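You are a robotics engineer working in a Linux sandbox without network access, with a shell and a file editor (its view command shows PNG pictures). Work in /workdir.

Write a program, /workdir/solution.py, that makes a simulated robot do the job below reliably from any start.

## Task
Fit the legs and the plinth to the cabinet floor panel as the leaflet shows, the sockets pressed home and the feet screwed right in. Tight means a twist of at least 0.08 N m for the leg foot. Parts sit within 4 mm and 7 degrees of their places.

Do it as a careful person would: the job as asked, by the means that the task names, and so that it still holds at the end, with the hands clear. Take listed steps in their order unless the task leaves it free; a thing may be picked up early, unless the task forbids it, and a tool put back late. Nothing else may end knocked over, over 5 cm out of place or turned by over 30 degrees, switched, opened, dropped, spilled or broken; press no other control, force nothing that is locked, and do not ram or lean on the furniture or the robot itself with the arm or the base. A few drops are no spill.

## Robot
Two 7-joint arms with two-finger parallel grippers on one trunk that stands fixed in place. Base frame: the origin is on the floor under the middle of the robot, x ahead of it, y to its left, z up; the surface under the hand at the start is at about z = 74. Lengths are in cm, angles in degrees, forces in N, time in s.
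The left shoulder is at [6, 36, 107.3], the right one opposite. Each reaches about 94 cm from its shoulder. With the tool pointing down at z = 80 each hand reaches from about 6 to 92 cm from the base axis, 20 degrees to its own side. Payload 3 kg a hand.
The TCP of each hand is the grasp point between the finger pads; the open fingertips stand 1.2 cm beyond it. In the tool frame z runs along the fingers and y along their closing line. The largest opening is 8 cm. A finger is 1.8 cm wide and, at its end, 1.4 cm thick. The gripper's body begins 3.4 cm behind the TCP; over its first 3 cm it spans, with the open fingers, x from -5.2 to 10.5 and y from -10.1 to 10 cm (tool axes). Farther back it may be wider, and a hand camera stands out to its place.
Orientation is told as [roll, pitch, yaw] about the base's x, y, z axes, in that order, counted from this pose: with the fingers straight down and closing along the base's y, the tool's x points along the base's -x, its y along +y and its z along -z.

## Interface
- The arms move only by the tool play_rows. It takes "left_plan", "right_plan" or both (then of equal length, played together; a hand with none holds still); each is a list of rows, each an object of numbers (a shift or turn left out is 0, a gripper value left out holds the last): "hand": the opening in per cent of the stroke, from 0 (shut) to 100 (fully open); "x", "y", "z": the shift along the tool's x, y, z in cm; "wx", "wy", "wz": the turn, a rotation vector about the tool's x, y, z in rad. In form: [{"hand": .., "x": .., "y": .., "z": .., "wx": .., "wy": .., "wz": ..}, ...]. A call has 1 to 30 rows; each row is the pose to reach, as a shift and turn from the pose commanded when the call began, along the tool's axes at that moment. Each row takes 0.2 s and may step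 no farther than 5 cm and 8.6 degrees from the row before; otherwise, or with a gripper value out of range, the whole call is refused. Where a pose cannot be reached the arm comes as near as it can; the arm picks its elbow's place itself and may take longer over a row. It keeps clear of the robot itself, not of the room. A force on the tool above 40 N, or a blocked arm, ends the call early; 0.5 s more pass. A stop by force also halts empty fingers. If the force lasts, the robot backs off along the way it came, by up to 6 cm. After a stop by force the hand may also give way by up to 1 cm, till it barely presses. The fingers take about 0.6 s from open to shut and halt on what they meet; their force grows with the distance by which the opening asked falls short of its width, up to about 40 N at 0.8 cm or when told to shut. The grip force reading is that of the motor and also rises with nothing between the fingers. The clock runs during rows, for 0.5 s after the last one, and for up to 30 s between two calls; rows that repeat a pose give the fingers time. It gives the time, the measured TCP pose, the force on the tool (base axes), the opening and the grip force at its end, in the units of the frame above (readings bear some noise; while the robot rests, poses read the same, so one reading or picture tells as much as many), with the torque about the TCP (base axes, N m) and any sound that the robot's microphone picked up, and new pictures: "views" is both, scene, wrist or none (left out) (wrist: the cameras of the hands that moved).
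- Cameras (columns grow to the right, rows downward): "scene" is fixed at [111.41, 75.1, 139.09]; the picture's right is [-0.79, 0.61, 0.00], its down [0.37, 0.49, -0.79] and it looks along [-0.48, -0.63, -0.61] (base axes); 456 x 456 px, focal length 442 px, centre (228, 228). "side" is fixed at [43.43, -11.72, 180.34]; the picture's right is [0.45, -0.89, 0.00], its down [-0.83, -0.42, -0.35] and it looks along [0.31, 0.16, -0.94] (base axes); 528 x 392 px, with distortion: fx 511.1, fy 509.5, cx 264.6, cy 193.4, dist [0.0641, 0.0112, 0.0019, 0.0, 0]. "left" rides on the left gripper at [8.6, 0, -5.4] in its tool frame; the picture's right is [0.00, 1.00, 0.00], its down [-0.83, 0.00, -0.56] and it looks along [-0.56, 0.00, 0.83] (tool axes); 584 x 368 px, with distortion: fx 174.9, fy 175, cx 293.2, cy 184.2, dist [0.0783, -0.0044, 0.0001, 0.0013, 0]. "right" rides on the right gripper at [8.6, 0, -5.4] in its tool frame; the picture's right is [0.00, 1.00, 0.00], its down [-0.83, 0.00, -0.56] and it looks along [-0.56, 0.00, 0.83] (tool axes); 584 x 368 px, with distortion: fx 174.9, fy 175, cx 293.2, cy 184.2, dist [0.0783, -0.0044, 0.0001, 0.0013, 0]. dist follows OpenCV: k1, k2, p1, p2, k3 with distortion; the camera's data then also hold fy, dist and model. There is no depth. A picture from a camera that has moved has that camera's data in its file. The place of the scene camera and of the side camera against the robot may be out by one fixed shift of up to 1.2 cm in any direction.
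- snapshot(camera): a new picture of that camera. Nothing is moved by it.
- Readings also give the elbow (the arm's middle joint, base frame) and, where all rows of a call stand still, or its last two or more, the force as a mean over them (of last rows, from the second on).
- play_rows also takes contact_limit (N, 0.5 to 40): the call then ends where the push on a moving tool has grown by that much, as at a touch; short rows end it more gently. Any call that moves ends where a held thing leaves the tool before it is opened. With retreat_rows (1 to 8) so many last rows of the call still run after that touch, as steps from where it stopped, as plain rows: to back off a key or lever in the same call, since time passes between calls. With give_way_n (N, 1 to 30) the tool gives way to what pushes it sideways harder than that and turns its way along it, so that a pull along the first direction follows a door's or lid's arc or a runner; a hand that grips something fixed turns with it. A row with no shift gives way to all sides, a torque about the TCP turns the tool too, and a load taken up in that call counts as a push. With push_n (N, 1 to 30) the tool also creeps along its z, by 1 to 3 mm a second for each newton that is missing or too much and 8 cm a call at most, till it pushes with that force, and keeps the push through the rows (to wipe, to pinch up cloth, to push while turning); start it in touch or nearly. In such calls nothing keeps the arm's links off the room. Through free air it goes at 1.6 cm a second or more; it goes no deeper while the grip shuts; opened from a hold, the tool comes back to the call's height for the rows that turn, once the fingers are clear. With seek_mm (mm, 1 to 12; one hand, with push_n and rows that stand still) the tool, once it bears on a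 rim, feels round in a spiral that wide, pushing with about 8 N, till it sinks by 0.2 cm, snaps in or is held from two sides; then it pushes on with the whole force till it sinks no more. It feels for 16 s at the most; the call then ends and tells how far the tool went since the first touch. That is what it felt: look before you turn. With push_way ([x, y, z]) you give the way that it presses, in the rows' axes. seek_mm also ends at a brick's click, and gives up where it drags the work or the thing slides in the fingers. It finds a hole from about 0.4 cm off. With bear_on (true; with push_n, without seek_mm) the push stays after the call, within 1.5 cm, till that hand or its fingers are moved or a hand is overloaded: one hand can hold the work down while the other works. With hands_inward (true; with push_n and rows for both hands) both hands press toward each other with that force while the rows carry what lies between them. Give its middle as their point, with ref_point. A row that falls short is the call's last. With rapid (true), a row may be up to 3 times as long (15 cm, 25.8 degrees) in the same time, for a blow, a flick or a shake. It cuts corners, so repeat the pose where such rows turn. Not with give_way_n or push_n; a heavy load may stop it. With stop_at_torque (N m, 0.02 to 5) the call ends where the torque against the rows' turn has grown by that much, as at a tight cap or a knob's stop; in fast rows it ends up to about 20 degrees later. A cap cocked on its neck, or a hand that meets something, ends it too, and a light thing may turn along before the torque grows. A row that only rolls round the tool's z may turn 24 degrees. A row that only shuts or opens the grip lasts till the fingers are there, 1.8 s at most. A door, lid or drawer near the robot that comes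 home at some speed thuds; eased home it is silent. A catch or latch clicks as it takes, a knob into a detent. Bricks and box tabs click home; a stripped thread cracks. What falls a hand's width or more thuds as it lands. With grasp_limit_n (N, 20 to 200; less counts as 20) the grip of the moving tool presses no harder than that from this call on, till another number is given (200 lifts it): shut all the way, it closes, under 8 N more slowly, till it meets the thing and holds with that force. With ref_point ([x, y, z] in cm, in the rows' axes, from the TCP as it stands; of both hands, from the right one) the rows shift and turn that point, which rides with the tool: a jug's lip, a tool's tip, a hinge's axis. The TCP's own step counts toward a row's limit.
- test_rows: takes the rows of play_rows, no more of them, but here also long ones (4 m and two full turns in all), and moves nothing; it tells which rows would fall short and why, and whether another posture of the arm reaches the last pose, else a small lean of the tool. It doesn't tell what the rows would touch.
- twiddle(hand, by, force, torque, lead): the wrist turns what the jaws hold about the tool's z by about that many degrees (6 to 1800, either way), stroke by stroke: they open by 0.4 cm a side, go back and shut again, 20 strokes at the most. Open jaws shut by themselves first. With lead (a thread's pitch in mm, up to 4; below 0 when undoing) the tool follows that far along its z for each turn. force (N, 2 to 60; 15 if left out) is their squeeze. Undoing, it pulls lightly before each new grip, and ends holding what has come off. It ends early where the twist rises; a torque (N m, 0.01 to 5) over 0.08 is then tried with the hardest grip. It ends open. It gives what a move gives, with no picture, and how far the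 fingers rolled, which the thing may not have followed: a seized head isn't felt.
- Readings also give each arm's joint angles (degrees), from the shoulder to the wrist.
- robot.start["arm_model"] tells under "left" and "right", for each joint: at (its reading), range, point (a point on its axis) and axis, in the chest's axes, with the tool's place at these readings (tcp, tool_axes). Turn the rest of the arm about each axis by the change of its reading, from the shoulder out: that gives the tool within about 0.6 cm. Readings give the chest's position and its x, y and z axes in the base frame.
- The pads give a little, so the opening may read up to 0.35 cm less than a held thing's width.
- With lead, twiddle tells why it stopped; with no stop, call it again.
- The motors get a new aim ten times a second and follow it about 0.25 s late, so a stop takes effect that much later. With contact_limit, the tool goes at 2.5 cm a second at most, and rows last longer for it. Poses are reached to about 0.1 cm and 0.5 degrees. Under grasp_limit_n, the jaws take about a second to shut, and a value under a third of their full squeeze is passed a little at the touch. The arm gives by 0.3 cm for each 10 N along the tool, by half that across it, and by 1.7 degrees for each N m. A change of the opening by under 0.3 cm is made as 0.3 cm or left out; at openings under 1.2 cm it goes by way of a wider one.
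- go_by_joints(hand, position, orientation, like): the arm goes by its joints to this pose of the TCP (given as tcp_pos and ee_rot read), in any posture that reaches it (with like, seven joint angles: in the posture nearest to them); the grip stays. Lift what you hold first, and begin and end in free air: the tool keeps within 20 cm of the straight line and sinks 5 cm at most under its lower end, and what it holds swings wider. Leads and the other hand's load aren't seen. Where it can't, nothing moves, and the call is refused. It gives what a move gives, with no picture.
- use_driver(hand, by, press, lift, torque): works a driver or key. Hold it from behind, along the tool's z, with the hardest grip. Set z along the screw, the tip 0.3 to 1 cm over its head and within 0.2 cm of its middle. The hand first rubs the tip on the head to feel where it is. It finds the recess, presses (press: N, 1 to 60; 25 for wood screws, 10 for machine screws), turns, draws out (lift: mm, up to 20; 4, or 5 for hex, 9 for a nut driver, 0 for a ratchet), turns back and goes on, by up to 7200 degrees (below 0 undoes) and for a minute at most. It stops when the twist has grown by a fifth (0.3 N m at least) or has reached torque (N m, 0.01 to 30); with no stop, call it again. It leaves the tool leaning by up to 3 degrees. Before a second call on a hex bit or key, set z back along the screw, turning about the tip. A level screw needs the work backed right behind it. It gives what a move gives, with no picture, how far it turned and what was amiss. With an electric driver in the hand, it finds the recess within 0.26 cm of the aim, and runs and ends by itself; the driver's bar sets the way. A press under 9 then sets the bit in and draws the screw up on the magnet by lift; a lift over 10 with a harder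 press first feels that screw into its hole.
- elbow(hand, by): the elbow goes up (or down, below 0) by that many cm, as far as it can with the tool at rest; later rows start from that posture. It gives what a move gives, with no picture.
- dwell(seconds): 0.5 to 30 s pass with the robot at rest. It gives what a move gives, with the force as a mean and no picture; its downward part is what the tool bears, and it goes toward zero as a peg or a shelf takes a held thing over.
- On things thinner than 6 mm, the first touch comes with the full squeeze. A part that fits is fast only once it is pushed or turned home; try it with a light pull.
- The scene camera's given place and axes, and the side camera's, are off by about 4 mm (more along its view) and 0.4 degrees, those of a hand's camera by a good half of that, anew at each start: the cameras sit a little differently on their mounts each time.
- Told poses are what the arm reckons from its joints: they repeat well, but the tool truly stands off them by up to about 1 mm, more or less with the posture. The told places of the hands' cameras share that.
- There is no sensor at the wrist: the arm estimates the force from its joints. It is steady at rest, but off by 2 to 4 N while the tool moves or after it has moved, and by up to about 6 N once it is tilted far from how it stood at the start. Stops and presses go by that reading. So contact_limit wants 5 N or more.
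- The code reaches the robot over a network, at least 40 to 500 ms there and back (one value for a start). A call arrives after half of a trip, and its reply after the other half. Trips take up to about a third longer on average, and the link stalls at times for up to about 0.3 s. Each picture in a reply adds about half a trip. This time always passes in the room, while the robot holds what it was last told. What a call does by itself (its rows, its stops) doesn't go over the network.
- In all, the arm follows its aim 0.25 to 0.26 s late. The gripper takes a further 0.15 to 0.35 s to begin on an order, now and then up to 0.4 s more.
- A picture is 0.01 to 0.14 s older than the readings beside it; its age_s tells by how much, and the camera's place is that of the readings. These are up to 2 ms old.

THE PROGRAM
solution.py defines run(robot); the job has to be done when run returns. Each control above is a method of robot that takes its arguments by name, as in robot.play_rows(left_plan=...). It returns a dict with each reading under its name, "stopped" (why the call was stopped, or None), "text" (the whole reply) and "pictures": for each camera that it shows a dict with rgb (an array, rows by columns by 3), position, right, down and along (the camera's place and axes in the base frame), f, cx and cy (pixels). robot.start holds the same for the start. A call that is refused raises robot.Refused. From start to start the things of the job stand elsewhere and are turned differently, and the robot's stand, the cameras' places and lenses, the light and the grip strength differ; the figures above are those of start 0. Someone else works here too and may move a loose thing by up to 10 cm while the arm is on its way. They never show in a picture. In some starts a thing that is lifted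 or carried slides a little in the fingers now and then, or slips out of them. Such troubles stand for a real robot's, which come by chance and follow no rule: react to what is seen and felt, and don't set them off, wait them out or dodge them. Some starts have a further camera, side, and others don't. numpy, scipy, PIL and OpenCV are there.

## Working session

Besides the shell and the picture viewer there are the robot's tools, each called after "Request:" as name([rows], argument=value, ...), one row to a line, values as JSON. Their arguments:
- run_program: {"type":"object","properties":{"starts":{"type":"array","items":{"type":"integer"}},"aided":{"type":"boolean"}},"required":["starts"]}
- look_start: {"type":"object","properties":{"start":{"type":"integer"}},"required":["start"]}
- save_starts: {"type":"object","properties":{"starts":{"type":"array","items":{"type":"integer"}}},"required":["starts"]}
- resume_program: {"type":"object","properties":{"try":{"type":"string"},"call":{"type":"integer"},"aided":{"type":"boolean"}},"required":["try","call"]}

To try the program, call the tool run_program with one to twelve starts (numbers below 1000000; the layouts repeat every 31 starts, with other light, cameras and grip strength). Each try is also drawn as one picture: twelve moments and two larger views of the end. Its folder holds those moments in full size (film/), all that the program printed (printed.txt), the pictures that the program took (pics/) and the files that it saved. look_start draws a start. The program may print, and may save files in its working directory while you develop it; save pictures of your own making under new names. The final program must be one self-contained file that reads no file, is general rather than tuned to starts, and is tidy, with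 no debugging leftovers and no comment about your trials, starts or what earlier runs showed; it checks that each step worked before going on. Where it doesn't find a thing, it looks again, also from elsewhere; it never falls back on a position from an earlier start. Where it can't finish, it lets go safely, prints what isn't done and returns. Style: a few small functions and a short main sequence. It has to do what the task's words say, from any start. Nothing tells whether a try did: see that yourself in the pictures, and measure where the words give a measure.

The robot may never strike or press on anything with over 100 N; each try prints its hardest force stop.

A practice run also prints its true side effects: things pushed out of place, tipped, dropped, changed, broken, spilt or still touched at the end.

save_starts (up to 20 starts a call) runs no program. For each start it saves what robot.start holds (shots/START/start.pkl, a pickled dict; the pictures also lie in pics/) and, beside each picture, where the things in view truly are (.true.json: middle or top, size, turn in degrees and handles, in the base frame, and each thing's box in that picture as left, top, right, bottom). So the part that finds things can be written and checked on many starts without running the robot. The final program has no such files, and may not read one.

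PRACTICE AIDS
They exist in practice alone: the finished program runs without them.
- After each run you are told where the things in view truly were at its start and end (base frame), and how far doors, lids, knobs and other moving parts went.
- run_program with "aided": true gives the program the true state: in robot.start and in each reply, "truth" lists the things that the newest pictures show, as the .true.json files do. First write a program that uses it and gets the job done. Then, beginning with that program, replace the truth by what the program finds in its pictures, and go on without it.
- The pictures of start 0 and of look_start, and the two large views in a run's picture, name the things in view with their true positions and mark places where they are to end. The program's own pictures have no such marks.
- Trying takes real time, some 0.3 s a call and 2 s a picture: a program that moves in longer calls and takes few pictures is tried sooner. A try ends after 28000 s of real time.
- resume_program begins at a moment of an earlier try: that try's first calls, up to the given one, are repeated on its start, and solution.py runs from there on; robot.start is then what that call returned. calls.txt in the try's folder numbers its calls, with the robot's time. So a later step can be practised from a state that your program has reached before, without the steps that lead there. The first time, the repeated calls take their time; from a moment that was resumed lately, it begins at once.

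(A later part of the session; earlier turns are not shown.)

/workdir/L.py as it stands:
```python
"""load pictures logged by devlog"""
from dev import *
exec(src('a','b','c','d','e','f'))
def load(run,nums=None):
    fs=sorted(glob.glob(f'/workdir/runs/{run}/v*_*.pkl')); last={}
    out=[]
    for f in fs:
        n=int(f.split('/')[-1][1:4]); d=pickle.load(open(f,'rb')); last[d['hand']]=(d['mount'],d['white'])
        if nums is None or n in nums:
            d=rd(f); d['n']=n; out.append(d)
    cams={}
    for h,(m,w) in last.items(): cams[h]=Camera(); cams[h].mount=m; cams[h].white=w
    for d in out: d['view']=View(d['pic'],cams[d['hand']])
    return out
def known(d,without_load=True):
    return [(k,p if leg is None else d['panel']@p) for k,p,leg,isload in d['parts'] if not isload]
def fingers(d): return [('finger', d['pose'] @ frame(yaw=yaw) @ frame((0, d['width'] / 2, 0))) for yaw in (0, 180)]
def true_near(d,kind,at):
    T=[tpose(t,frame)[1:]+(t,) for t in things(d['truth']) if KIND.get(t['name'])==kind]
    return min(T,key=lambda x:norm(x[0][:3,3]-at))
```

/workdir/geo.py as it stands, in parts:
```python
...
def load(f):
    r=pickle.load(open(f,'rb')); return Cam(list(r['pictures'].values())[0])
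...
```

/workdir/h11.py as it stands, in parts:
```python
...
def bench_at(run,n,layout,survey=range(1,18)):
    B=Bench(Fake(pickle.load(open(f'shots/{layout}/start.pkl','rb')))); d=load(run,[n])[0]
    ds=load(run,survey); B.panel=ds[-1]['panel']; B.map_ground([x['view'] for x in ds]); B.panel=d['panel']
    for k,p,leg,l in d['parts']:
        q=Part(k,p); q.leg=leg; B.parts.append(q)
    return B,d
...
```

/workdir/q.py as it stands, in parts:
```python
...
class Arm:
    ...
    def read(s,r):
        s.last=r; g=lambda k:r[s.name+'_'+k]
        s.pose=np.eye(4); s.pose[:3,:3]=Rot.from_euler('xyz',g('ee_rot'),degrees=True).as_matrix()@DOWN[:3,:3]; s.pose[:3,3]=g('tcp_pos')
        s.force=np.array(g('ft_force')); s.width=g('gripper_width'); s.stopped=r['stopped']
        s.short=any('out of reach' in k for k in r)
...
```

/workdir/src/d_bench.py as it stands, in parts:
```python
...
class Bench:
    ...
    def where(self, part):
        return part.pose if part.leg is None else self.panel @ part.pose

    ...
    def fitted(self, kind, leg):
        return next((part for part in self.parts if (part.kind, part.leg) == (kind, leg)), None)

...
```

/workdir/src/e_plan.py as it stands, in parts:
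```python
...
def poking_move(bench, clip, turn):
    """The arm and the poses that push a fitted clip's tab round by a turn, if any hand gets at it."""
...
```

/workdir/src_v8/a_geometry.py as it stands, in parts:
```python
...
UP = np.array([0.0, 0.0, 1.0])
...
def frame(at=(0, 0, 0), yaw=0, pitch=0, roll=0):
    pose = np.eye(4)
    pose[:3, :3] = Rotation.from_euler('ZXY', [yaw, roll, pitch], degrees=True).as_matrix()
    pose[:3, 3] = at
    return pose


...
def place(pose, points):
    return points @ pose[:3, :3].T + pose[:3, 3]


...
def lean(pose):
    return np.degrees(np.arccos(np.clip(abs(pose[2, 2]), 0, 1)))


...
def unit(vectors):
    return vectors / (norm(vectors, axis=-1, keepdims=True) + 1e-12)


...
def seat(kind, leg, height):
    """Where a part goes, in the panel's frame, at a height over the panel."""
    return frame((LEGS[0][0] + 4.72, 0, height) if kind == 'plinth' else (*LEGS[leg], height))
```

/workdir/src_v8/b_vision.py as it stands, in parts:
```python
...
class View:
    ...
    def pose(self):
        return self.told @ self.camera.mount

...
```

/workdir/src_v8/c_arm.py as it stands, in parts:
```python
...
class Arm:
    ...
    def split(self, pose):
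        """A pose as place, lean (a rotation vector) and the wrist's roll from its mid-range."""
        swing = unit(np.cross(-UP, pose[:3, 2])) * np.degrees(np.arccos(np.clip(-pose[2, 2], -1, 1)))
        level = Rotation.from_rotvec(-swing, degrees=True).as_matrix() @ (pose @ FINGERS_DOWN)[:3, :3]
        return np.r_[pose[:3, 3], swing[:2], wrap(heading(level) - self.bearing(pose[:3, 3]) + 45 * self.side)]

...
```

```bash
cd /workdir && cat lt.sh lg.sh; echo; ./lt.sh 038_start421 311 372 | cut -c1-230
```

```text
#!/bin/bash
# lt.sh run from to : log between two call numbers
awk -v a=$2 -v b=$3 '{n=substr($2,2)+0} n>=a&&n<=b' runs/$1/log.txt | grep -vE "${4:-travel|sits|refind_panel|follow_panel.*q(0\.[89]|1)| go \{.contact}" | sed -E "s/ +/ /g; s/\[ /[/g; s/the commanded pos.*//; s/\(left hand\)|\(right hand\)//; s/'push_n': /p/; s/'stop_at_torque': //; s/^[0-9]+s //; s/ <-.*//" | cut -c1-${5:-135}
#!/bin/bash
# short log: lg.sh run [regex]
grep -E "${2:-drop|UPSET|search|next_move|turning|put_back|check_load|CRASH|inspect}" runs/$1/log.txt | python3 -c "
import sys,re
for l in sys.stdin:
    l=l.rstrip()
    if ' search ' in l: l=re.sub(r' (tube|foot|clip|plinth)\[[^]]*\](L\d+)?','',l) if '$3'=='' else l
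    l=re.sub(r' +',' ',l).replace('[ ','[').replace(' ]',']'); l=re.sub(r' <-.*','',l)
    print(l[:170])"

#311 clip_turn v75 leg 1 61.8 err[0.03 -0.06 0.01] yaw-0.4 lean0.0/0
#311 poking_move left -40.0 lean 42 slack 13.7 roll 74 at [73.39 3.24 79.5 ]
#318 go {} [73.87, 2.69, 84.31] F [1.0, 2.2, -0.8] w 0.0 {'the left forearm leant on something, up to 9 N': '', 'hardest press of base,
#319 go {} [56.16, 68.87, 104.05] F [0.7, 1.9, -0.1] w 7.98 {'hardest press of base, trunk or arm so far': '46 N'}
#320 park {'position': [56.0, 69.0, 104.0], 'orientation': [0, 0, 0], 'like': [-25, 10, 0, 120, 0, 55, -25]} [55.98, 68.95, 104.06] F [
#321 go {} [75.07, -0.88, 92.95] F [-2.3, 0.3, 0.7] w 7.98 {'hardest press of base, trunk or arm so far': '46 N'}
#323 go {} [75.14, -0.81, 93.0] F [-0.7, 0.7, -1.6] w 7.98 {'hardest press of base, trunk or arm so far': '46 N'}
#324 go {} [74.99, -0.83, 92.98] F [-0.8, 0.4, 0.2] w 7.98 {'hardest press of base, trunk or arm so far': '46 N'}
#325 clip_turn v77 leg 1 90.9 err[-0.4 0.3 -0.19] yaw31.6 lean0.0/4
#325 poking_move left -40.0 lean 26 slack 13.2 roll 73 at [71.72 3.09 79.9 ]
#326 go {} [55.98, -52.99, 103.99] F [-2.0, 1.0, 0.1] w 7.98 {'hardest press of base, trunk or arm so far': '46 N'}
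#327 park {'position': [56.0, -53.0, 104.0], 'orientation': [0, 0, 0], 'like': [-25, 10, 0, 120, 0, 55, -25]} [56.03, -52.97, 103.99] F
#328 go {} [71.83, 3.15, 94.89] F [-0.5, 2.8, -0.8] w 0.0 {'hardest press of base, trunk or arm so far': '46 N'}
#329 go {} [71.77, 3.07, 82.9] F [0.2, 1.0, -0.3] w 0.0 {'hardest press of base, trunk or arm so far': '46 N'}
#331 go {} [76.17, 4.3, 79.91] F [-1.2, 1.5, -0.4] w 0.0 {'hardest press of base, trunk or arm so far': '46 N'}
#332 go {} [71.66, 3.15, 79.9] F [0.9, 2.9, -0.9] w 0.0 {'hardest press of base, trunk or arm so far': '46 N'}
#333 go {} [71.61, 3.08, 82.82] F [1.4, 1.3, -0.1] w 0.0 {'hardest press of base, trunk or arm so far': '46 N'}
#334 go {} [56.39, 68.94, 104.04] F [-0.7, 2.1, 0.1] w 8.01 {'hardest press of base, trunk or arm so far': '46 N'}
#335 park {'position': [56.0, 69.0, 104.0], 'orientation': [0, 0, 0], 'like': [-25, 10, 0, 120, 0, 55, -25]} [55.98, 68.95, 103.97] F [
#336 go {} [74.82, -0.77, 93.08] F [-1.9, -0.8, 0.6] w 7.98 {'hardest press of base, trunk or arm so far': '46 N'}
#338 go {} [75.09, -0.82, 93.03] F [0.0, -0.3, 1.4] w 7.98 {'hardest press of base, trunk or arm so far': '46 N'}
#339 go {} [75.09, -0.87, 93.02] F [-1.0, 0.3, -0.4] w 7.98 {'hardest press of base, trunk or arm so far': '46 N'}
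#340 clip_turn v79 leg 1 72.8 err[-0.25 0.4 -0.19] yaw20.5 lean0.0/4
#340 poking_move left -40.0 lean 34 slack 13.7 roll 70 at [72.74 3.24 79.71]
#341 go {} [56.22, -53.05, 104.22] F [-2.0, 0.1, -0.6] w 7.98 {'hardest press of base, trunk or arm so far': '46 N'}
#342 park {'position': [56.0, -53.0, 104.0], 'orientation': [0, 0, 0], 'like': [-25, 10, 0, 120, 0, 55, -25]} [56.01, -52.97, 104.0] F 
#343 go {} [72.95, 3.19, 95.43] F [0.9, 2.3, -1.4] w 0.0 {'hardest press of base, trunk or arm so far': '46 N'}
#344 go {} [72.77, 3.37, 82.79] F [-0.3, 2.2, 0.2] w 0.0 {'hardest press of base, trunk or arm so far': '46 N'}
#346 go {} [74.28, 2.83, 81.01] F [1.1, 2.4, -0.6] w 0.0 row 7 : the arm was blocked (fo {'the left forearm leant on something, up to 4
#347 go {} [76.5, 3.72, 80.36] F [0.2, 2.1, -0.3] w 0.0 row 8 : the arm was blocked (fo {'the left forearm leant on something, up to 35
#348 go {} [76.47, 3.72, 83.27] F [0.1, 1.0, -0.5] w 0.0 {'the left forearm leant on something, up to 6 N': '', 'hardest press of base,
#349 go {} [55.77, 69.02, 103.84] F [0.9, -0.4, 0.1] w 8.01 {'hardest press of base, trunk or arm so far': '46 N'}
#350 park {'position': [56.0, 69.0, 104.0], 'orientation': [0, 0, 0], 'like': [-25, 10, 0, 120, 0, 55, -25]} [56.06, 68.97, 103.98] F [
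#351 go {} [75.05, -0.85, 93.01] F [-1.9, 1.1, 1.7] w 7.98 {'hardest press of base, trunk or arm so far': '46 N'}
#353 go {} [75.13, -0.8, 92.98] F [-0.9, 0.1, -0.8] w 7.98 {'hardest press of base, trunk or arm so far': '46 N'}
#354 go {} [75.03, -0.9, 93.06] F [-2.1, 0.3, -0.9] w 7.98 {'hardest press of base, trunk or arm so far': '46 N'}
#355 clip_turn v81 leg 1 39.9 err[0.02 -0.01 -0.09] yaw-0.3 lean0.0/2
#355 poking_move left -39.9 lean 26 slack 10.1 roll 20 at [76.05 4.28 79.9 ]
#356 go {} [56.06, -53.03, 103.9] F [-1.5, -0.5, 0.0] w 7.98 {'hardest press of base, trunk or arm so far': '46 N'}
#357 park {'position': [56.0, -53.0, 104.0], 'orientation': [0, 0, 0], 'like': [-25, 10, 0, 120, 0, 55, -25]} [56.03, -53.0, 103.97] F 
#358 go {} [76.21, 4.3, 95.7] F [0.1, 1.6, -1.2] w 0.0 {'hardest press of base, trunk or arm so far': '46 N'}
#359 go {} [76.19, 4.36, 82.96] F [0.0, 0.9, 0.0] w 0.0 {'hardest press of base, trunk or arm so far': '46 N'}
#361 go {} [79.67, 1.66, 79.96] F [0.9, 2.2, 1.3] w 0.0 {'hardest press of base, trunk or arm so far': '46 N'}
#362 go {} [76.04, 4.3, 79.85] F [0.6, 1.3, -0.9] w 0.0 {'hardest press of base, trunk or arm so far': '46 N'}
#363 go {} [76.04, 4.26, 82.83] F [-0.1, 0.5, -1.1] w 0.0 {'hardest press of base, trunk or arm so far': '46 N'}
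#364 go {} [56.32, 68.95, 104.17] F [0.5, 0.8, -0.9] w 7.98 {'hardest press of base, trunk or arm so far': '46 N'}
#365 park {'position': [56.0, 69.0, 104.0], 'orientation': [0, 0, 0], 'like': [-25, 10, 0, 120, 0, 55, -25]} [56.01, 68.97, 104.06] F [
#366 go {} [75.09, -0.83, 92.91] F [-1.2, -0.3, 0.8] w 7.98 {'hardest press of base, trunk or arm so far': '46 N'}
#368 go {} [75.11, -0.81, 92.97] F [-0.3, 0.1, -0.5] w 7.98 {'hardest press of base, trunk or arm so far': '46 N'}
#369 go {} [75.08, -0.76, 93.03] F [-1.7, 0.9, 2.0] w 7.98 {'hardest press of base, trunk or arm so far': '46 N'}
#370 follow_panel v83 q0.19 err[-2.07 -1.43 0.01] yaw7.8 lean0.0/0
#370 UPSET the panel is not where it was clip_turn
#371 go {} [56.08, -53.09, 104.16] F [-1.2, 0.0, -0.8] w 7.98 {'hardest press of base, trunk or arm so far': '46 N'}
#372 park {'position': [56.0, -53.0, 104.0], 'orientation': [0, 0, 0], 'like': [-25, 10, 0, 120, 0, 55, -25]} [56.03, -52.94, 103.96] F
```

```bash
cd /workdir && ./lt.sh 038_start421 478 505 | cut -c1-230; echo; ./lt.sh 038_start424 505 572 | cut -c1-230
```

```text
#478 grip {} [74.84, 0.2, 90.53] F [-2.6, -0.8, 0.0] w 6.63 {'hardest press of base, trunk or arm so far': '46 N'}
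#479 go {} [74.82, 0.17, 95.51] F [-0.6, -0.5, -0.8] w 6.63 {'hardest press of base, trunk or arm so far': '46 N'}
#480 inspect True foot 1 tube[74.8 0.2 82.1]y-91t1 clip[75.7 0.2 79.2]y-94t1 socket[74.8 0.3 76.7]y89t1 foot[74.8 0.1 89.1]y-75t1
#480 next_move foot [72.78 -25.88 74.38] -> leg 2 right tilt 0 cost 0.0
#481 go {} [72.81, -25.82, 95.1] F [-0.6, -1.0, -0.6] w 6.63 {'hardest press of base, trunk or arm so far': '46 N'}
#482 go {} [72.79, -25.89, 92.98] F [-0.5, -1.4, 1.2] w 6.63 {'hardest press of base, trunk or arm so far': '46 N'}
#483 sight v115 moved 0.07 err[0.02 0.02 0.03] yaw-0.0 lean0.0/0
#484 go {} [72.67, -25.89, 83.79] F [-1.6, -0.2, 0.2] w 6.63 {'hardest press of base, trunk or arm so far': '46 N'}
#485 sight v116 moved 0.03 err[0.04 0.03 0.03] yaw-0.0 lean0.0/0
#486 go {} [72.79, -25.89, 81.78] F [-1.7, -0.6, 0.7] w 6.63 {'hardest press of base, trunk or arm so far': '46 N'}
#488 grip {} [72.69, -25.87, 77.76] F [-3.0, -0.7, 0.7] w 5.22 {'hardest press of base, trunk or arm so far': '46 N'}
#489 go {} [72.69, -25.83, 81.0] F [-0.5, 0.5, -1.3] w 5.22 {'hardest press of base, trunk or arm so far': '46 N'}
#490 go {} [57.88, 17.99, 95.8] F [-2.0, -0.3, -0.1] w 5.22 {'hardest press of base, trunk or arm so far': '46 N'}
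#491 check_load v117 foot q0.90 w5.22 err[0.1 -0.04 0.06] yaw-0.0 lean0.3/0
#492 go {} [57.87, 18.27, 94.12] F [-1.5, -0.5, -0.5] w 5.22 {'hardest press of base, trunk or arm so far': '46 N'}
#494 sink h11.51 off[-0.01 0.07]
#495 go {} [57.86, 18.28, 90.62] F [-0.9, -0.4, 3.0] w 5.22 {'hardest press of base, trunk or arm so far': '46 N'}
#496 grip {} [57.81, 18.27, 90.49] F [-1.6, 0.4, 1.1] w 6.63 {'hardest press of base, trunk or arm so far': '46 N'}
#497 go {} [57.77, 18.22, 95.47] F [0.7, 1.2, -0.3] w 6.63 {'hardest press of base, trunk or arm so far': '46 N'}
#499 go {} [65.62, 7.35, 103.85] F [-2.1, 0.5, -1.3] w 6.63 {'hardest press of base, trunk or arm so far': '46 N'}
#501 go {} [69.58, 3.25, 103.8] F [-2.3, -1.3, -0.5] w 6.63 {'hardest press of base, trunk or arm so far': '46 N'}
#502 inspect False foot 2 
#502 UPSET a foot does not sit in its place put_on
#503 go {} [55.73, -52.98, 104.13] F [-1.1, 0.7, -0.7] w 8.01 {'hardest press of base, trunk or arm so far': '46 N'}
#504 park {'position': [56.0, -53.0, 104.0], 'orientation': [0, 0, 0], 'like': [-25, 10, 0, 120, 0, 55, -25]} [56.03, -52.94, 103.99] F
#505 go {} [65.68, 11.3, 103.84] F [1.6, 3.5, 0.2] w 7.98 {'hardest press of base, trunk or arm so far': '46 N'}

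#506 inspect True foot 1 tube[74.8 1.1 82. ]y-33t0 clip[75.7 1. 79.1]y-94t0 socket[74.7 1.1 76.6]y87t0 foot[74.8 1.1 89. ]y-69t0
#506 next_move foot [64.54 -28.53 74.37] -> leg 2 right tilt 0 cost 0.0
#509 sight v128 moved 0.08 err[-0.04 0.03 0.02] yaw0.0 lean0.0/0
#511 sight v129 moved 0.05 err[-0.03 -0.01 0.02] yaw-0.0 lean0.0/0
#514 grip {} [64.5, -28.62, 77.74] F [-1.0, 0.1, 0.3] w 5.26 
#517 check_load v130 foot q0.96 w5.26 err[0.07 0.03 -0.13] yaw-0.0 lean0.6/1
#521 sink h12.07 off[-0.03 0.02]
#522 press {p8, 'seek_mm': 6} [58.0, 19.62, 90.71] F [-0.3, 0.3, 0.1] w 5.26 row 10 : it sank and bears aga {'the right tool went since
#522 feel_way h11.46
#523 grip {} [58.0, 19.62, 90.7] F [-0.3, 0.2, -0.6] w 6.67 
#529 inspect False foot 2 
#529 UPSET a foot does not sit in its place put_on
#570 search v149 missing 0 foot[73.4 -27.1 76.1] plinth[75.3 49.5 83.7]
```

```bash
cd /workdir && grep -H -E "leant on|rammed|struck" runs/0[23]*/log.txt | sed -E "s/ +/ /g" | awk -F: '{c[$1]++; if(c[$1]<=3) print}' | cut -c1-260; echo; grep -h -oE "'hardest press[^}]*" runs/0[23]*/log.txt | sort | uniq -c | sort -rn | head
```

```text
runs/038_start421/log.txt:639s #316 go {'contact_limit': 8} [73.66, 2.67, 81.34] F [0.4, 1.9, -0.3] w 0.0 row 8 (left hand): the arm was blocked (fo {'the left forearm leant on something, up to 46 N': '', 'hardest press of base, trunk or arm so far': '45 N'}
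runs/038_start421/log.txt:641s #317 go {'contact_limit': 8} [73.91, 2.58, 81.5] F [-0.2, 0.9, -2.2] w 0.0 row 4 (left hand): the arm was blocked (fo {'the left forearm leant on something, up to 46 N': '', 'hardest press of base, trunk or arm so far': '46 N'}
runs/038_start421/log.txt:642s #318 go {} [73.87, 2.69, 84.31] F [1.0, 2.2, -0.8] w 0.0 {'the left forearm leant on something, up to 9 N': '', 'hardest press of base, trunk or arm so far': '46 N'}
runs/038_start424/log.txt:893s #434 go {} [77.58, 3.99, 79.7] F [-0.9, 1.1, -1.7] w 0.0 {'the left wrist leant on something, up to 18 N': ''}
runs/038_start424/log.txt:896s #435 go {} [73.71, 5.26, 79.67] F [-1.7, 0.6, -1.3] w 0.0 {'the left wrist leant on something, up to 8 N': ''}

    240 'hardest press of base, trunk or arm so far': '46 N'
      2 'hardest press of base, trunk or arm so far': '46 N', 'fingers rolled': 900.0, 'strokes': 7
      2 'hardest press of base, trunk or arm so far': '46 N', 'fingers rolled': 900.0, 'strokes': 6
      1 'hardest press of base, trunk or arm so far': '46 N', 'fingers rolled': 556.0, 'strokes': 6
      1 'hardest press of base, trunk or arm so far': '46 N', 'fingers rolled': 551.0, 'strokes': 6
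      1 'hardest press of base, trunk or arm so far': '46 N', 'fingers rolled': 545.0, 'strokes': 6
      1 'hardest press of base, trunk or arm so far': '46 N', 'fingers rolled': 539.0, 'strokes': 6
      1 'hardest press of base, trunk or arm so far': '45 N'
```

```bash
cd /workdir && awk '{n=substr($2,2)+0} n>=496&&n<=545' runs/038_start421/log.txt | grep -E "sits|follow|refind|search" | cut -c1-200; echo;  awk '{n=substr($2,2)+0} n>=523&&n<=572' runs/038_start424/log.txt | grep -E "sits|follow|refind|search" | cut -c1-200; cat tt.py; ls runs/038_start421/v11[7-9]* runs/038_start421/v12[0-1]*; cat u7.py
```

```text
1071s #498 follow_panel v118 q0.88 err[ 0.09 -0.06  0.  ] yaw-0.2 lean0.0/0
1071s #498 sits v118 foot 2 q0.24 err[ 0.28 -0.15  0.  ] yaw-0.0 lean0.0/1
1077s #502 follow_panel v120 q0.91 err[ 0.12 -0.06  0.  ] yaw-0.1 lean0.0/0
1077s #502 refind_panel err[ 0.12 -0.06  0.  ] yaw-0.1 lean0.0/0
1077s #502 sits v120 foot 2 q0.29 err[ 0.3  -0.17  0.  ] yaw0.0 lean0.0/1
1106s #513 follow_panel v124 q0.90 err[0.06 0.09 0.  ] yaw-0.1 lean0.0/0
1106s #513 refind_panel err[0.06 0.09 0.  ] yaw-0.1 lean0.0/0
1169s #543 sits v136 foot 2 q0.68 err[ 0.22 -0.03  0.  ] yaw-0.0 lean0.0/1
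1169s #543 sits v136 foot 1 q0.79 err[ 0.09  0.35 -0.1 ] yaw-0.0 lean0.0/1
1169s #543 sits v136 foot 0 q0.92 err[0.02 0.14 0.  ] yaw-0.0 lean0.0/0
1169s #543 sits v136 tube 3 q0.82 err[0.1  0.17 0.  ] yaw-2.1 lean0.0/0
1169s #543 sits v136 socket 3 q0.88 err[0.1  0.17 0.05] yaw-0.1 lean0.0/0
1169s #543 sits v136 tube 0 q0.96 err[0.02 0.14 0.  ] yaw-0.1 lean0.0/0
1169s #543 sits v136 tube 2 q0.62 err[0.25 0.09 0.22] yaw-0.2 lean0.0/1
1169s #543 sits v136 socket 2 q0.87 err[0.12 0.04 0.  ] yaw-0.1 lean0.0/1
1169s #543 sits v136 tube 1 q0.81 err[ 0.09  0.25 -0.1 ] yaw-0.1 lean0.0/1
1169s #543 sits v136 clip 1 q0.60 err[ 0.05  0.2  -0.1 ] yaw0.7 lean0.0/1
1169s #543 sits v136 socket 0 q0.98 err[ 0.12  0.14 -0.05] yaw-0.1 lean0.0/0
1169s #543 sits v136 clip 0 q0.59 err[-0.02  0.15  0.  ] yaw-0.8 lean0.0/0
1169s #543 sits v136 socket 1 q0.95 err[ 0.09  0.15 -0.15] yaw-0.1 lean0.0/1
1169s #543 search v136 missing 0 foot[ 69.6 -33.8  75.8] plinth[76.8 48.  83.7]

1082s #525 follow_panel v131 q0.90 err[ 0.1   0.14 -0.  ] yaw0.5 lean0.0/0
1082s #525 sits v131 foot 2 q0.32 err[ 0.39  0.05 -0.1 ] yaw0.0 lean0.0/1
1088s #529 follow_panel v133 q0.93 err[0.09 0.1  0.  ] yaw0.6 lean0.0/0
1088s #529 refind_panel err[0.09 0.1  0.  ] yaw0.6 lean0.0/0
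1088s #529 sits v133 foot 2 q0.16 err[ 0.35 -0.01 -0.1 ] yaw-0.0 lean0.0/1
1118s #540 follow_panel v137 q0.91 err[-0.03 -0.04  0.  ] yaw0.5 lean0.0/0
1118s #540 refind_panel err[-0.03 -0.04  0.  ] yaw0.5 lean0.0/0
1176s #570 sits v149 foot 2 q0.69 err[ 0.26 -0.13 -0.1 ] yaw-0.0 lean0.0/1
1176s #570 sits v149 foot 0 q0.97 err[-0.06 -0.07  0.  ] yaw-0.0 lean0.0/0
1176s #570 sits v149 foot 1 q0.85 err[-0.11 -0.05  0.  ] yaw-0.0 lean0.0/0
1176s #570 sits v149 tube 0 q0.90 err[-0.06 -0.07  0.  ] yaw0.5 lean0.0/0
1176s #570 sits v149 socket 2 q0.88 err[-0.01 -0.19 -0.26] yaw0.5 lean0.0/1
1176s #570 sits v149 tube 2 q0.68 err[ 0.06 -0.13 -0.1 ] yaw-0.5 lean0.0/1
1176s #570 sits v149 tube 1 q0.88 err[-0.11 -0.05  0.  ] yaw0.5 lean0.0/0
1176s #570 sits v149 tube 3 q0.83 err[ 0.01 -0.02  0.  ] yaw-0.5 lean0.0/0
1176s #570 sits v149 clip 1 q0.62 err[-0.15  0.    0.  ] yaw0.9 lean0.0/0
1176s #570 sits v149 socket 1 q0.98 err[-0.01 -0.05 -0.05] yaw0.5 lean0.0/0
1176s #570 sits v149 clip 0 q0.52 err[-0.1  -0.05  0.  ] yaw0.7 lean0.0/0
1176s #570 sits v149 socket 3 q0.87 err[ 0.01 -0.02 -0.05] yaw0.5 lean0.0/0
1176s #570 sits v149 socket 0 q0.97 err[-0.06 -0.07 -0.05] yaw0.5 lean0.0/0
1176s #570 search v149 missing 0 foot[ 73.4 -27.1  76.1] plinth[75.3 49.5 83.7]
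"""truth near a spot: run x y radius from to"""
import sys,re,ast,numpy as np
run,x,y,r,a,b=sys.argv[1],*map(float,sys.argv[2:7])
for l in open(f'/workdir/runs/{run}/truth.txt'):
    n,t,rest=l.split(' ',2)
    if a<=int(n)<=b:
        print(n,t,[(k,c,yw,ti) for k,c,yw,ti in ast.literal_eval(rest) if k and np.hypot(c[0]-x,c[1]-y)<r])
runs/038_start421/v117_line_up.pkl
runs/038_start421/v118_inspect.pkl
runs/038_start421/v119_look_from.pkl
runs/038_start421/v120_look_from.pkl
runs/038_start421/v121_look_from.pkl
"""overlay of true pose edges for a kind in given views: kind run:n ..."""
from L import *
ims=[];k=sys.argv[1]
for a in sys.argv[2:]:
    run,n=a.split(':'); d=load(run,[int(n)])[0]; v=d['view']
    T,t=true_near(d,k,d['pose'][:3,3])
    E=edges(v,k,T,.3,[x for x in known(d) if norm((x[1]-T)[:3,3])>1]+fingers(d),rows=330)
    ims.append(overlay(v,[E],middle(k,T),half=55,z=4)); ims.append(overlay(v,[],middle(k,T),half=55,z=4))
sheet(ims,4,'o.png',.85)
```

```bash
cd /workdir && ./lt.sh 038_start424 38 100 "travel|refind_panel|follow_panel| go \{.contact" 200; echo; python3 tt.py 038_start424 60 19 4.5 40 700 | awk 'NR%6==1' | cut -c1-220 | head -20
```

```text
#45 find_panel err[-0.03 0.01 -0. ] yaw0.4 lean0.0/0
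#45 search v17 missing 0 foot[64.5 -28.5 76.1] foot[63. -18.6 76.1] foot[73.4 -27.1 76.1] foot[71.8 -17.2 76.1] tube[80.5 -11.8 80.2] socket[73.2 33.5 77.2] socket[65.3 33.8 77.2] tube[81.5 -17.7 80.2
#45 next_move socket [65.25 33.79 76.4 ] -> leg 2 left tilt 0 cost 0.0
#51 sight v18 moved 0.01 err[-0.04 -0.01 0.05] yaw0.0 lean0.0/0
#53 sight v19 moved 0.04 err[-0.07 -0.02 0.05] yaw-0.0 lean0.0/0
#56 grip {} [65.16, 33.73, 78.33] F [-1.4, 0.9, 1.5] w 3.61 
#59 check_load v20 socket q0.86 w3.61 err[0.01 -0.07 -0.08] yaw-0.2 lean0.1/0
#62 sink h0.83 off[0.01 -0.03]
#63 press {p30, 'give_way_n': 3} [63.28, 18.83, 77.73] F [-3.9, 1.9, 31.1] w 3.61 {'heard': 'snap'}
#65 grip {} [63.16, 18.84, 77.72] F [0.7, 0.2, 0.1] w 4.99 
#67 sits v21 socket 2 q0.95 err[-0.09 -0.04 -0.05] yaw0.5 lean0.0/0
#67 inspect True socket 2 socket[63.3 18.9 76.6]y-95t0
#69 sight v22 moved 0.06 err[-0.07 -0.08 -0.11] yaw0.5 lean0.0/0
#71 sight v23 moved 0.06 err[-0.04 -0.1 -0.16] yaw0.5 lean0.0/0
#74 grip {} [63.21, 18.79, 77.59] F [0.1, 0.7, 0.6] w 3.61 
#76 grip {} [58.71, 18.75, 77.58] F [-0.8, 1.4, 0.8] w 4.99 
#81 slide_panel [-4.5 0. 0. ]
#81 next_move socket [73.24 33.5 76.4 ] -> leg 3 left tilt 0 cost 0.0
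#83 sight v26 moved 0.04 err[-0.1 -0.1 0.05] yaw-0.2 lean0.0/0
#85 sight v27 moved 0.02 err[-0.08 -0.08 0.05] yaw-0.1 lean0.0/0
#88 grip {} [73.22, 33.51, 78.31] F [-0.1, 0.8, 1.4] w 3.61 
#90 go {} [67.22, 21.08, 83.58] F [0.3, 1.9, 0.2] w 0.0 row 5 : the held thing left the 
#91 grip {} [67.24, 21.06, 83.6] F [0.1, 1.1, 0.1] w 1.41 

40 82.4 []
46 107.2 []
52 118.0 []
58 127.5 [('socket', [63.7, 18.9, 83.7], -94.0, 0)]
64 136.5 [('socket', [63.3, 18.9, 76.6], -95.0, 0)]
70 146.3 [('socket', [63.3, 18.9, 76.6], -95.0, 0)]
76 157.6 [('socket', [58.8, 18.9, 76.6], -93.0, 0)]
82 170.0 [('socket', [58.8, 18.9, 76.6], -93.0, 0)]
88 179.2 [('socket', [58.8, 18.9, 76.6], -93.0, 0)]
94 192.0 [('socket', [58.8, 18.9, 76.6], -93.0, 0)]
100 203.2 [('socket', [58.8, 18.9, 76.6], -93.0, 0)]
106 218.3 [('socket', [58.8, 18.9, 76.6], -93.0, 0)]
112 230.8 [('socket', [58.8, 18.9, 76.6], -93.0, 0)]
118 241.7 [('socket', [58.8, 18.9, 76.6], -93.0, 0)]
124 271.4 [('socket', [58.8, 18.9, 76.6], -93.0, 0)]
130 283.8 [('socket', [58.8, 18.9, 76.6], -93.0, 0)]
136 312.0 [('socket', [58.8, 18.9, 76.6], -93.0, 0)]
142 320.9 [('socket', [58.8, 18.9, 76.6], -93.0, 0)]
148 330.5 [('socket', [58.8, 18.9, 76.6], -93.0, 0)]
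154 341.0 [('socket', [58.8, 19.0, 76.6], -93.0, 0)]
```

```bash
cd /workdir && ./lt.sh 038_start421 38 72 "travel|refind_panel|follow_panel| go \{.contact" 200; grep -E "inspect .* (socket|tube)" runs/038_start421/log.txt | cut -c1-150; python3 - <<'E'
import glob,re,collections
C=collections.Counter()
for f in sorted(glob.glob('runs/03*/log.txt')):
    for m in re.finditer(r'inspect True socket (\d) .*socket\[ *[-\d.]+ +[-\d.]+ +([\d.]+) *\]y-?\d+t(\d+)',open(f).read()):
        C[m.group(1),m.group(2),m.group(3)]+=1
for k in sorted(C): print(k,C[k])
E
```

```text
#45 find_panel err[0.06 -0.01 0. ] yaw0.1 lean0.0/0
#45 search v17 missing 0 foot[72.8 -25.9 76.1] foot[72.6 -15.9 76.1] foot[63.6 -16.1 76.1] tube[82. -11.7 80.2] foot[69.6 -33.8 75.8] socket[67.8 31.6 77.2] tube[82.2 -17.7 80.2] tube[82.4 -29.7 80.2]
#45 next_move socket [75.77 31.82 76.4 ] -> leg 2 left tilt 0 cost 0.0
#51 sight v18 moved 0.09 err[0.01 0.05 0.05] yaw-0.6 lean0.0/0
#53 sight v19 moved 0.09 err[0.1 0.04 0.05] yaw-0.4 lean0.0/0
#56 grip {} [75.78, 31.7, 78.28] F [0.0, 0.9, -0.2] w 3.6 
#59 check_load v20 socket q0.92 w3.6 err[0.17 0.1 0.11] yaw0.1 lean0.3/0
#62 sink h0.89 off[0.01 -0.06]
#63 press {p30, 'give_way_n': 3} [61.26, 15.4, 77.66] F [-1.2, 0.9, 27.3] w 3.6 {'heard': 'snap'}
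#66 grip {} [60.92, 15.53, 77.56] F [0.7, 0.5, -0.2] w 5.01 
#68 sits v21 socket 2 q0.89 err[0.15 0.03 -0.05] yaw0.0 lean0.0/0
#68 inspect True socket 2 socket[60.9 15.4 76.6]y-87t0
#72 sight v22 moved 0.03 err[0.11 -0.05 -0.02] yaw0.1 lean0.0/0
152s #68 inspect True socket 2 socket[60.9 15.4 76.6]y-87t0
228s #106 inspect True socket 3 socket[58.1 -2.  76.6]y-86t0
260s #125 inspect True socket 0 socket[73.9 16.7 76.6]y-86t0
297s #145 inspect True socket 1 socket[75.  -0.8 76.6]y94t0
348s #171 inspect True tube 2 tube[56.7 15.6 82. ]y-88t0 socket[56.7 15.6 76.6]y-86t0
388s #191 inspect True tube 0 tube[73.8 16.7 82. ]y-87t0 socket[73.8 16.7 76.5]y-86t0
442s #220 inspect True tube 1 tube[75.  -0.8 82. ]y-86t0 socket[75.  -0.8 76.6]y94t0
481s #242 inspect True tube 2 tube[56.7 15.6 82. ]y-25t0 socket[56.7 15.6 76.5]y-86t0
521s #265 inspect True tube 3 tube[57.8 -2.  82. ]y-24t0 socket[57.8 -2.  76.5]y-86t0
567s #286 inspect True clip 1 tube[75.  -0.8 82. ]y-86t0 clip[75.4  0.  79.1]y-24t0 socket[75.  -0.8 76.6]y94t0
602s #304 inspect True clip 0 tube[73.8 16.7 82. ]y-86t0 clip[74.6 16.3 79.1]y-120t0 socket[73.8 16.7 76.5]y-86t0
1001s #461 inspect True foot 0 tube[75.2 17.9 82. ]y-91t0 clip[76.1 17.9 79.1]y-89t0 socket[75.2 17.9 76.6]y-91t0 foot[75.2 17.9 89. ]y-61t0
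1038s #480 inspect True foot 1 tube[74.8  0.2 82.1]y-91t1 clip[75.7  0.2 79.2]y-94t1 socket[74.8  0.3 76.7]y89t1 foot[74.8  0.1 89.1]y-75t1
1244s #578 inspect True foot 3 tube[57.6  0.6 82. ]y-32t0 socket[57.6  0.6 76.5]y-91t0 foot[57.6  0.6 89. ]y-43t0
1382s #589 inspect True foot 0 tube[75.1 17.9 82. ]y-93t0 clip[76.  17.9 79.1]y-88t0 socket[75.1 17.9 76.6]y-91t0 foot[75.1 17.9 87.4]y-63t0
1657s #615 inspect True foot 2 tube[58.  18.6 82. ]y-35t0 socket[58.  18.6 76.6]y-92t0 foot[58.  18.6 87.4]y-60t0
1783s #624 inspect True foot 3 tube[57.3  1.  82. ]y-34t0 socket[57.3  1.  76.6]y-92t0 foot[57.3  1.  87.4]y-45t0
('0', '76.6', '0') 44
('0', '76.6', '1') 4
('1', '76.5', '0') 2
('1', '76.6', '0') 39
('1', '76.6', '1') 6
('2', '76.6', '0') 47
('2', '76.6', '1') 1
('3', '76.6', '0') 42
('3', '76.6', '1') 6
```

```bash
cd /workdir && python3 tt.py 038_start424 58.5 19 2 150 700 | python3 -c "
import sys,re
last=None
for l in sys.stdin:
    n,t,r=l.split(' ',2)
    k=re.findall(r'\'socket\', \[.*?, .*?, (.*?)\], .*?, (\d+)',r)
    if k!=last and k: print(l.strip()[:220]); last=k
"; echo; python3 tt.py 038_start421 57.3 17 3 150 700 | python3 -c "
import sys,re
last=None
for l in sys.stdin:
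    n,t,r=l.split(' ',2)
    k=re.findall(r'\'socket\', \[.*?, .*?, (.*?)\], .*?, (\d+)',r)
    if k!=last and k: print(l.strip()[:220]); last=k
";  echo; python3 tt.py 038_start421 75 0 3 150 700 | python3 -c "
import sys,re
last=None
for l in sys.stdin:
    n,t,r=l.split(' ',2)
    k=re.findall(r'\'socket\', \[.*?, .*?, (.*?)\], .*?, (\d+)',r)
    if k!=last and k: print(l.strip()[:220]); last=k
"
```

```text
150 334.2 [('socket', [58.8, 19.0, 76.6], -93.0, 0)]
434 893.0 [('tube', [58.8, 19.5, 82.2], -93.0, 4), ('socket', [58.5, 19.4, 76.7], -93.0, 4)]
445 919.8 [('tube', [57.9, 19.4, 82.1], -93.0, 3), ('socket', [58.3, 19.4, 76.7], -93.0, 3)]
520 1072.8 [('tube', [58.1, 19.4, 82.1], -93.0, 2), ('socket', [58.3, 19.4, 76.7], -93.0, 2), ('foot', [58.2, 19.7, 89.7], -52.0, 0)]
522 1078.2 [('tube', [58.2, 19.5, 82.1], -92.0, 1), ('socket', [58.3, 19.5, 76.7], -93.0, 1), ('foot', [58.0, 19.6, 89.1], -53.0, 1)]
623 1459.8 [('tube', [58.3, 19.4, 82.1], -92.0, 0), ('socket', [58.3, 19.4, 76.7], -92.0, 0), ('foot', [58.3, 19.4, 89.1], -53.0, 0)]

150 310.9 [('socket', [56.6, 15.6, 76.6], -86.0, 0)]
237 473.3 [('tube', [56.7, 15.6, 82.0], -25.0, 0), ('socket', [56.7, 15.6, 76.5], -86.0, 0)]
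317 641.0 [('tube', [57.0, 15.6, 82.0], -25.0, 3), ('socket', [56.7, 15.6, 76.6], -86.0, 0)]
346 727.9 [('tube', [57.0, 15.9, 82.1], -26.0, 5), ('socket', [56.7, 15.6, 76.6], -86.0, 1)]
419 909.4 [('tube', [57.9, 18.3, 82.2], -34.0, 1), ('socket', [57.9, 18.3, 76.6], -91.0, 0)]
494 1066.0 [('tube', [57.9, 18.3, 82.0], -31.0, 1), ('socket', [57.9, 18.3, 76.6], -91.0, 1), ('foot', [57.8, 18.4, 89.0], -58.0, 1)]
585 1325.5 [('tube', [57.9, 18.3, 82.0], -31.0, 0), ('socket', [57.9, 18.3, 76.6], -91.0, 0), ('foot', [57.9, 18.4, 89.0], -58.0, 0)]

150 310.9 [('socket', [75.0, -0.8, 76.6], 94.0, 0)]
319 647.8 [('tube', [75.0, -1.3, 82.2], -86.0, 4), ('clip', [75.4, -0.3, 79.3], -27.0, 4), ('socket', [75.0, -0.9, 76.7], 94.0, 4)]
347 730.3 [('tube', [75.3, -0.8, 82.1], -87.0, 2), ('clip', [75.7, -0.2, 79.2], -46.0, 2), ('socket', [75.1, -0.8, 76.7], 94.0, 2)]
361 773.9 [('tube', [75.9, -0.5, 82.1], -94.0, 1), ('clip', [76.8, -0.6, 79.2], -96.0, 1), ('socket', [76.0, -0.4, 76.7], 86.0, 1)]
597 1514.4 [('tube', [74.6, 0.2, 82.1], -94.0, 1), ('clip', [75.5, 0.2, 79.2], -95.0, 1), ('socket', [74.6, 0.3, 76.6], 88.0, 1), ('foot', [74.7, 0.2, 87.4], -77.0, 1)]
612 1654.1 [('tube', [74.6, 0.2, 82.1], -94.0, 0), ('clip', [75.4, 0.2, 79.2], -95.0, 0), ('socket', [74.5, 0.3, 76.6], 88.0, 0), ('foot', [74.6, 0.2, 87.4], -77.0, 0)]
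```

View /workdir/runs/038_start424/film.png

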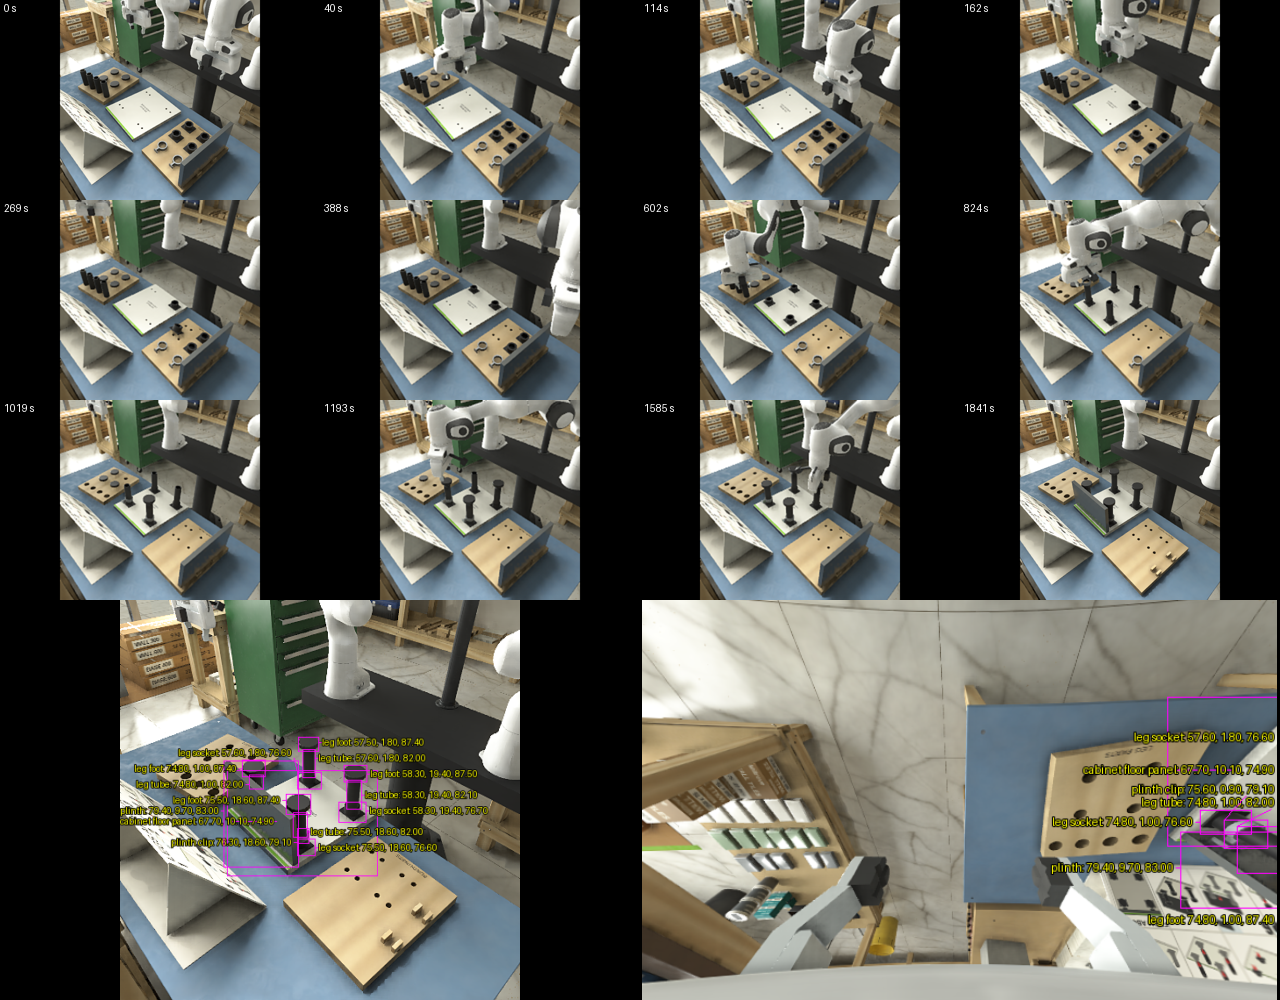

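```bash
cd /workdir && python3 - <<'E'
import pickle,numpy as np
np.set_printoptions(precision=2,suppress=True)
s=pickle.load(open('shots/0/start.pkl','rb'))
for h in ('left','right'):
    for k,v in s['arm_model'][h].items(): print(h,k,np.array(v).tolist())
E
ls runs/038_start424 | grep -v pkl; sed -n 430,436p runs/038_start424/calls.txt | cut -c1-400
```

```text
left at [-0.77, 2.97, 0.02, 127.69, -0.01, 49.31, -0.76]
left range [[-164.0, 164.0], [-99.0, 99.0], [-164.0, 164.0], [6.0, 174.0], [-164.0, 164.0], [-33.0, 179.0], [-209.0, 119.0]]
left point [[6.0, 36.0, 0.0], [6.0, 36.0, 0.0], [7.64, 36.02, 31.56], [15.88, 36.13, 31.13], [50.38, 36.58, 12.36], [50.38, 36.58, 12.36], [59.18, 36.7, 1.67]]
left axis [[0.0, 0.0, -1.0], [-0.0134, 0.9999, 0.0], [-0.0519, -0.0007, -0.9987], [-0.0131, 0.9999, 0.0], [-0.7584, -0.0099, 0.6517], [-0.013, 0.9999, 0.0001], [-0.0004, -0.0001, 1.0]]
left slides [False, False, False, False, False, False, False]
left tcp [59.19, 36.7, -8.33]
left tool_axes [[-1.0, 0.0003, -0.0004], [0.0003, 1.0, 0.0001], [0.0004, 0.0001, -1.0]]
right at [15.85, 2.77, 4.84, 121.51, -0.28, 55.72, 20.83]
right range [[-164.0, 164.0], [-99.0, 99.0], [-164.0, 164.0], [6.0, 174.0], [-164.0, 164.0], [-33.0, 179.0], [-209.0, 119.0]]
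right point [[6.0, -36.0, 0.0], [6.0, -36.0, 0.0], [7.47, -35.58, 31.56], [15.18, -32.67, 31.17], [49.19, -19.76, 16.36], [49.19, -19.76, 16.36], [57.41, -16.63, 5.66]]
right axis [[0.0, 0.0, 1.0], [-0.2732, 0.962, 0.0], [0.0465, 0.0132, 0.9988], [-0.3533, 0.9355, 0.0041], [0.7722, 0.2941, -0.5632], [-0.3559, 0.9345, 0.0], [0.0001, 0.0001, -1.0]]
right slides [False, False, False, False, False, False, False]
right tcp [57.42, -16.63, -4.34]
right tool_axes [[-1.0, -0.0003, -0.0001], [-0.0003, 1.0, 0.0001], [0.0001, 0.0001, -1.0]]
calls.txt
film
film.png
log.txt
pics
printed.txt
solution.py
truth.txt
430 879.3 s snapshot
431 884.4 s play_rows
432 886.9 s play_rows
433 889.3 s play_rows
434 893.0 s play_rows
435 896.5 s play_rows
436 898.6 s play_rows
```

```bash
cd /workdir && export OMP_NUM_THREADS=1 && cat > h69.py <<'E'
"""wrist geometry at logged pokes"""
from h11 import *
import re
def wrist(arm,pose):
    behind,way=place(pose,-arm.HAND_LENGTH*UP),pose[:3,2]; back=arm.shoulder-behind; u=unit(back-back@way*way)
    return behind+8.8*u, np.cross(way,u)
for f in sorted(glob.glob('runs/038*/log.txt')):
    run=f[5:-8]; txt=open(f).read()
    for m in re.finditer(r'#(\d+) clip_turn v(\d+) leg (\d) ([-\d.]+).*\n.*poking_move (left|right)',txt):
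        n,leg,turn=int(m.group(2)),int(m.group(3)),float(m.group(4))
        B,d=bench_at(run,n,int(run.split('start')[1])%31); B.panel=load(run,[n+1])[0]['panel']; c=B.fitted('clip',leg); c.pose=seat('clip',leg,2.6)@frame(yaw=turn)
        mv=poking_move(B,c,-np.clip(turn,-40,40))
        if not mv: continue
        arm,P=mv; out=f'{run} #{m.group(1)} {arm.name} lean {lean(P[0]):.0f}'
        for p in (P[0],P[-1]):
            W,a=wrist(arm,p); tops=[B.where(t)[:3,3]+11.6*UP for t in B.parts if t.kind=='tube']; t=min(tops,key=lambda t:norm(t-W))
            out+=f' | W{W.round(0)} d{norm(t-W):.1f} along axis {(t-W)@a:.1f} off axis {norm(np.cross(t-W,a)):.1f}'
        print(out)
E
python3 h69.py
```

```text
038_start421 #311 left lean 42 | W[55.  9. 91.] d7.4 along axis 3.6 off axis 6.5 | W[61. 13. 91.] d5.3 along axis 2.5 off axis 4.7
038_start421 #325 left lean 26 | W[56.  8. 95.] d10.8 along axis 4.5 off axis 9.8 | W[62. 13. 95.] d9.7 along axis 2.3 off axis 9.4
038_start421 #340 left lean 34 | W[56.  9. 93.] d8.4 along axis 4.0 off axis 7.4 | W[62. 14. 93.] d7.8 along axis 2.5 off axis 7.4
038_start421 #355 left lean 26 | W[62. 13. 95.] d9.5 along axis 2.3 off axis 9.3 | W[73. 13. 98.] d11.2 along axis 8.3 off axis 7.6
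038_start421 #431 left lean 26 | W[62. 12. 97.] d11.5 along axis -0.3 off axis 11.5 | W[ 70.  10. 100.] d15.5 along axis 3.8 off axis 15.0
038_start422 #323 left lean 42 | W[64. 16. 93.] d7.6 along axis 5.6 off axis 5.1 | W[71. 17. 95.] d9.0 along axis 5.7 off axis 6.9
038_start422 #346 left lean 26 | W[66. 10. 98.] d15.7 along axis -14.1 off axis 6.9 | W[70.  9. 99.] d15.1 along axis -10.8 off axis 10.5
038_start424 #430 left lean 34 | W[56. 13. 92.] d7.2 along axis 5.6 off axis 4.5 | W[66. 16. 95.] d11.3 along axis 4.6 off axis 10.3
038_start424 #441 left lean 26 | W[68. 15. 97.] d12.1 along axis 8.3 off axis 8.8 | W[74. 14. 99.] d11.9 along axis 9.2 off axis 7.6
038_start424 #460 left lean 26 | W[65. 31. 97.] d16.4 along axis -6.9 off axis 14.9 | W[74. 30. 99.] d16.2 along axis -5.2 off axis 15.4
038_start429 #363 left lean 26 | W[66. 23. 96.] d10.9 along axis 6.6 off axis 8.7 | W[76. 23. 99.] d12.5 along axis 9.8 off axis 7.7
038_start429 #412 left lean 42 | W[62.  3. 95.] d13.0 along axis -1.6 off axis 12.9 | W[67.  1. 97.] d16.6 along axis 5.2 off axis 15.8
038_start429 #431 left lean 34 | W[63. 20. 96.] d12.1 along axis -11.9 off axis 2.4 | W[71. 18. 98.] d12.7 along axis -8.9 off axis 9.1
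038_start432 #304 right lean 34 | W[61. -9. 93.] d18.2 along axis 15.1 off axis 10.1 | W[ 68. -10.  95.] d18.6 along axis 7.5 off axis 17.0
038_start432 #325 left lean 34 | W[64. 34. 94.] d11.3 along axis -4.0 off axis 10.6 | W[75. 36. 98.] d16.7 along axis -5.6 off axis 15.7
```

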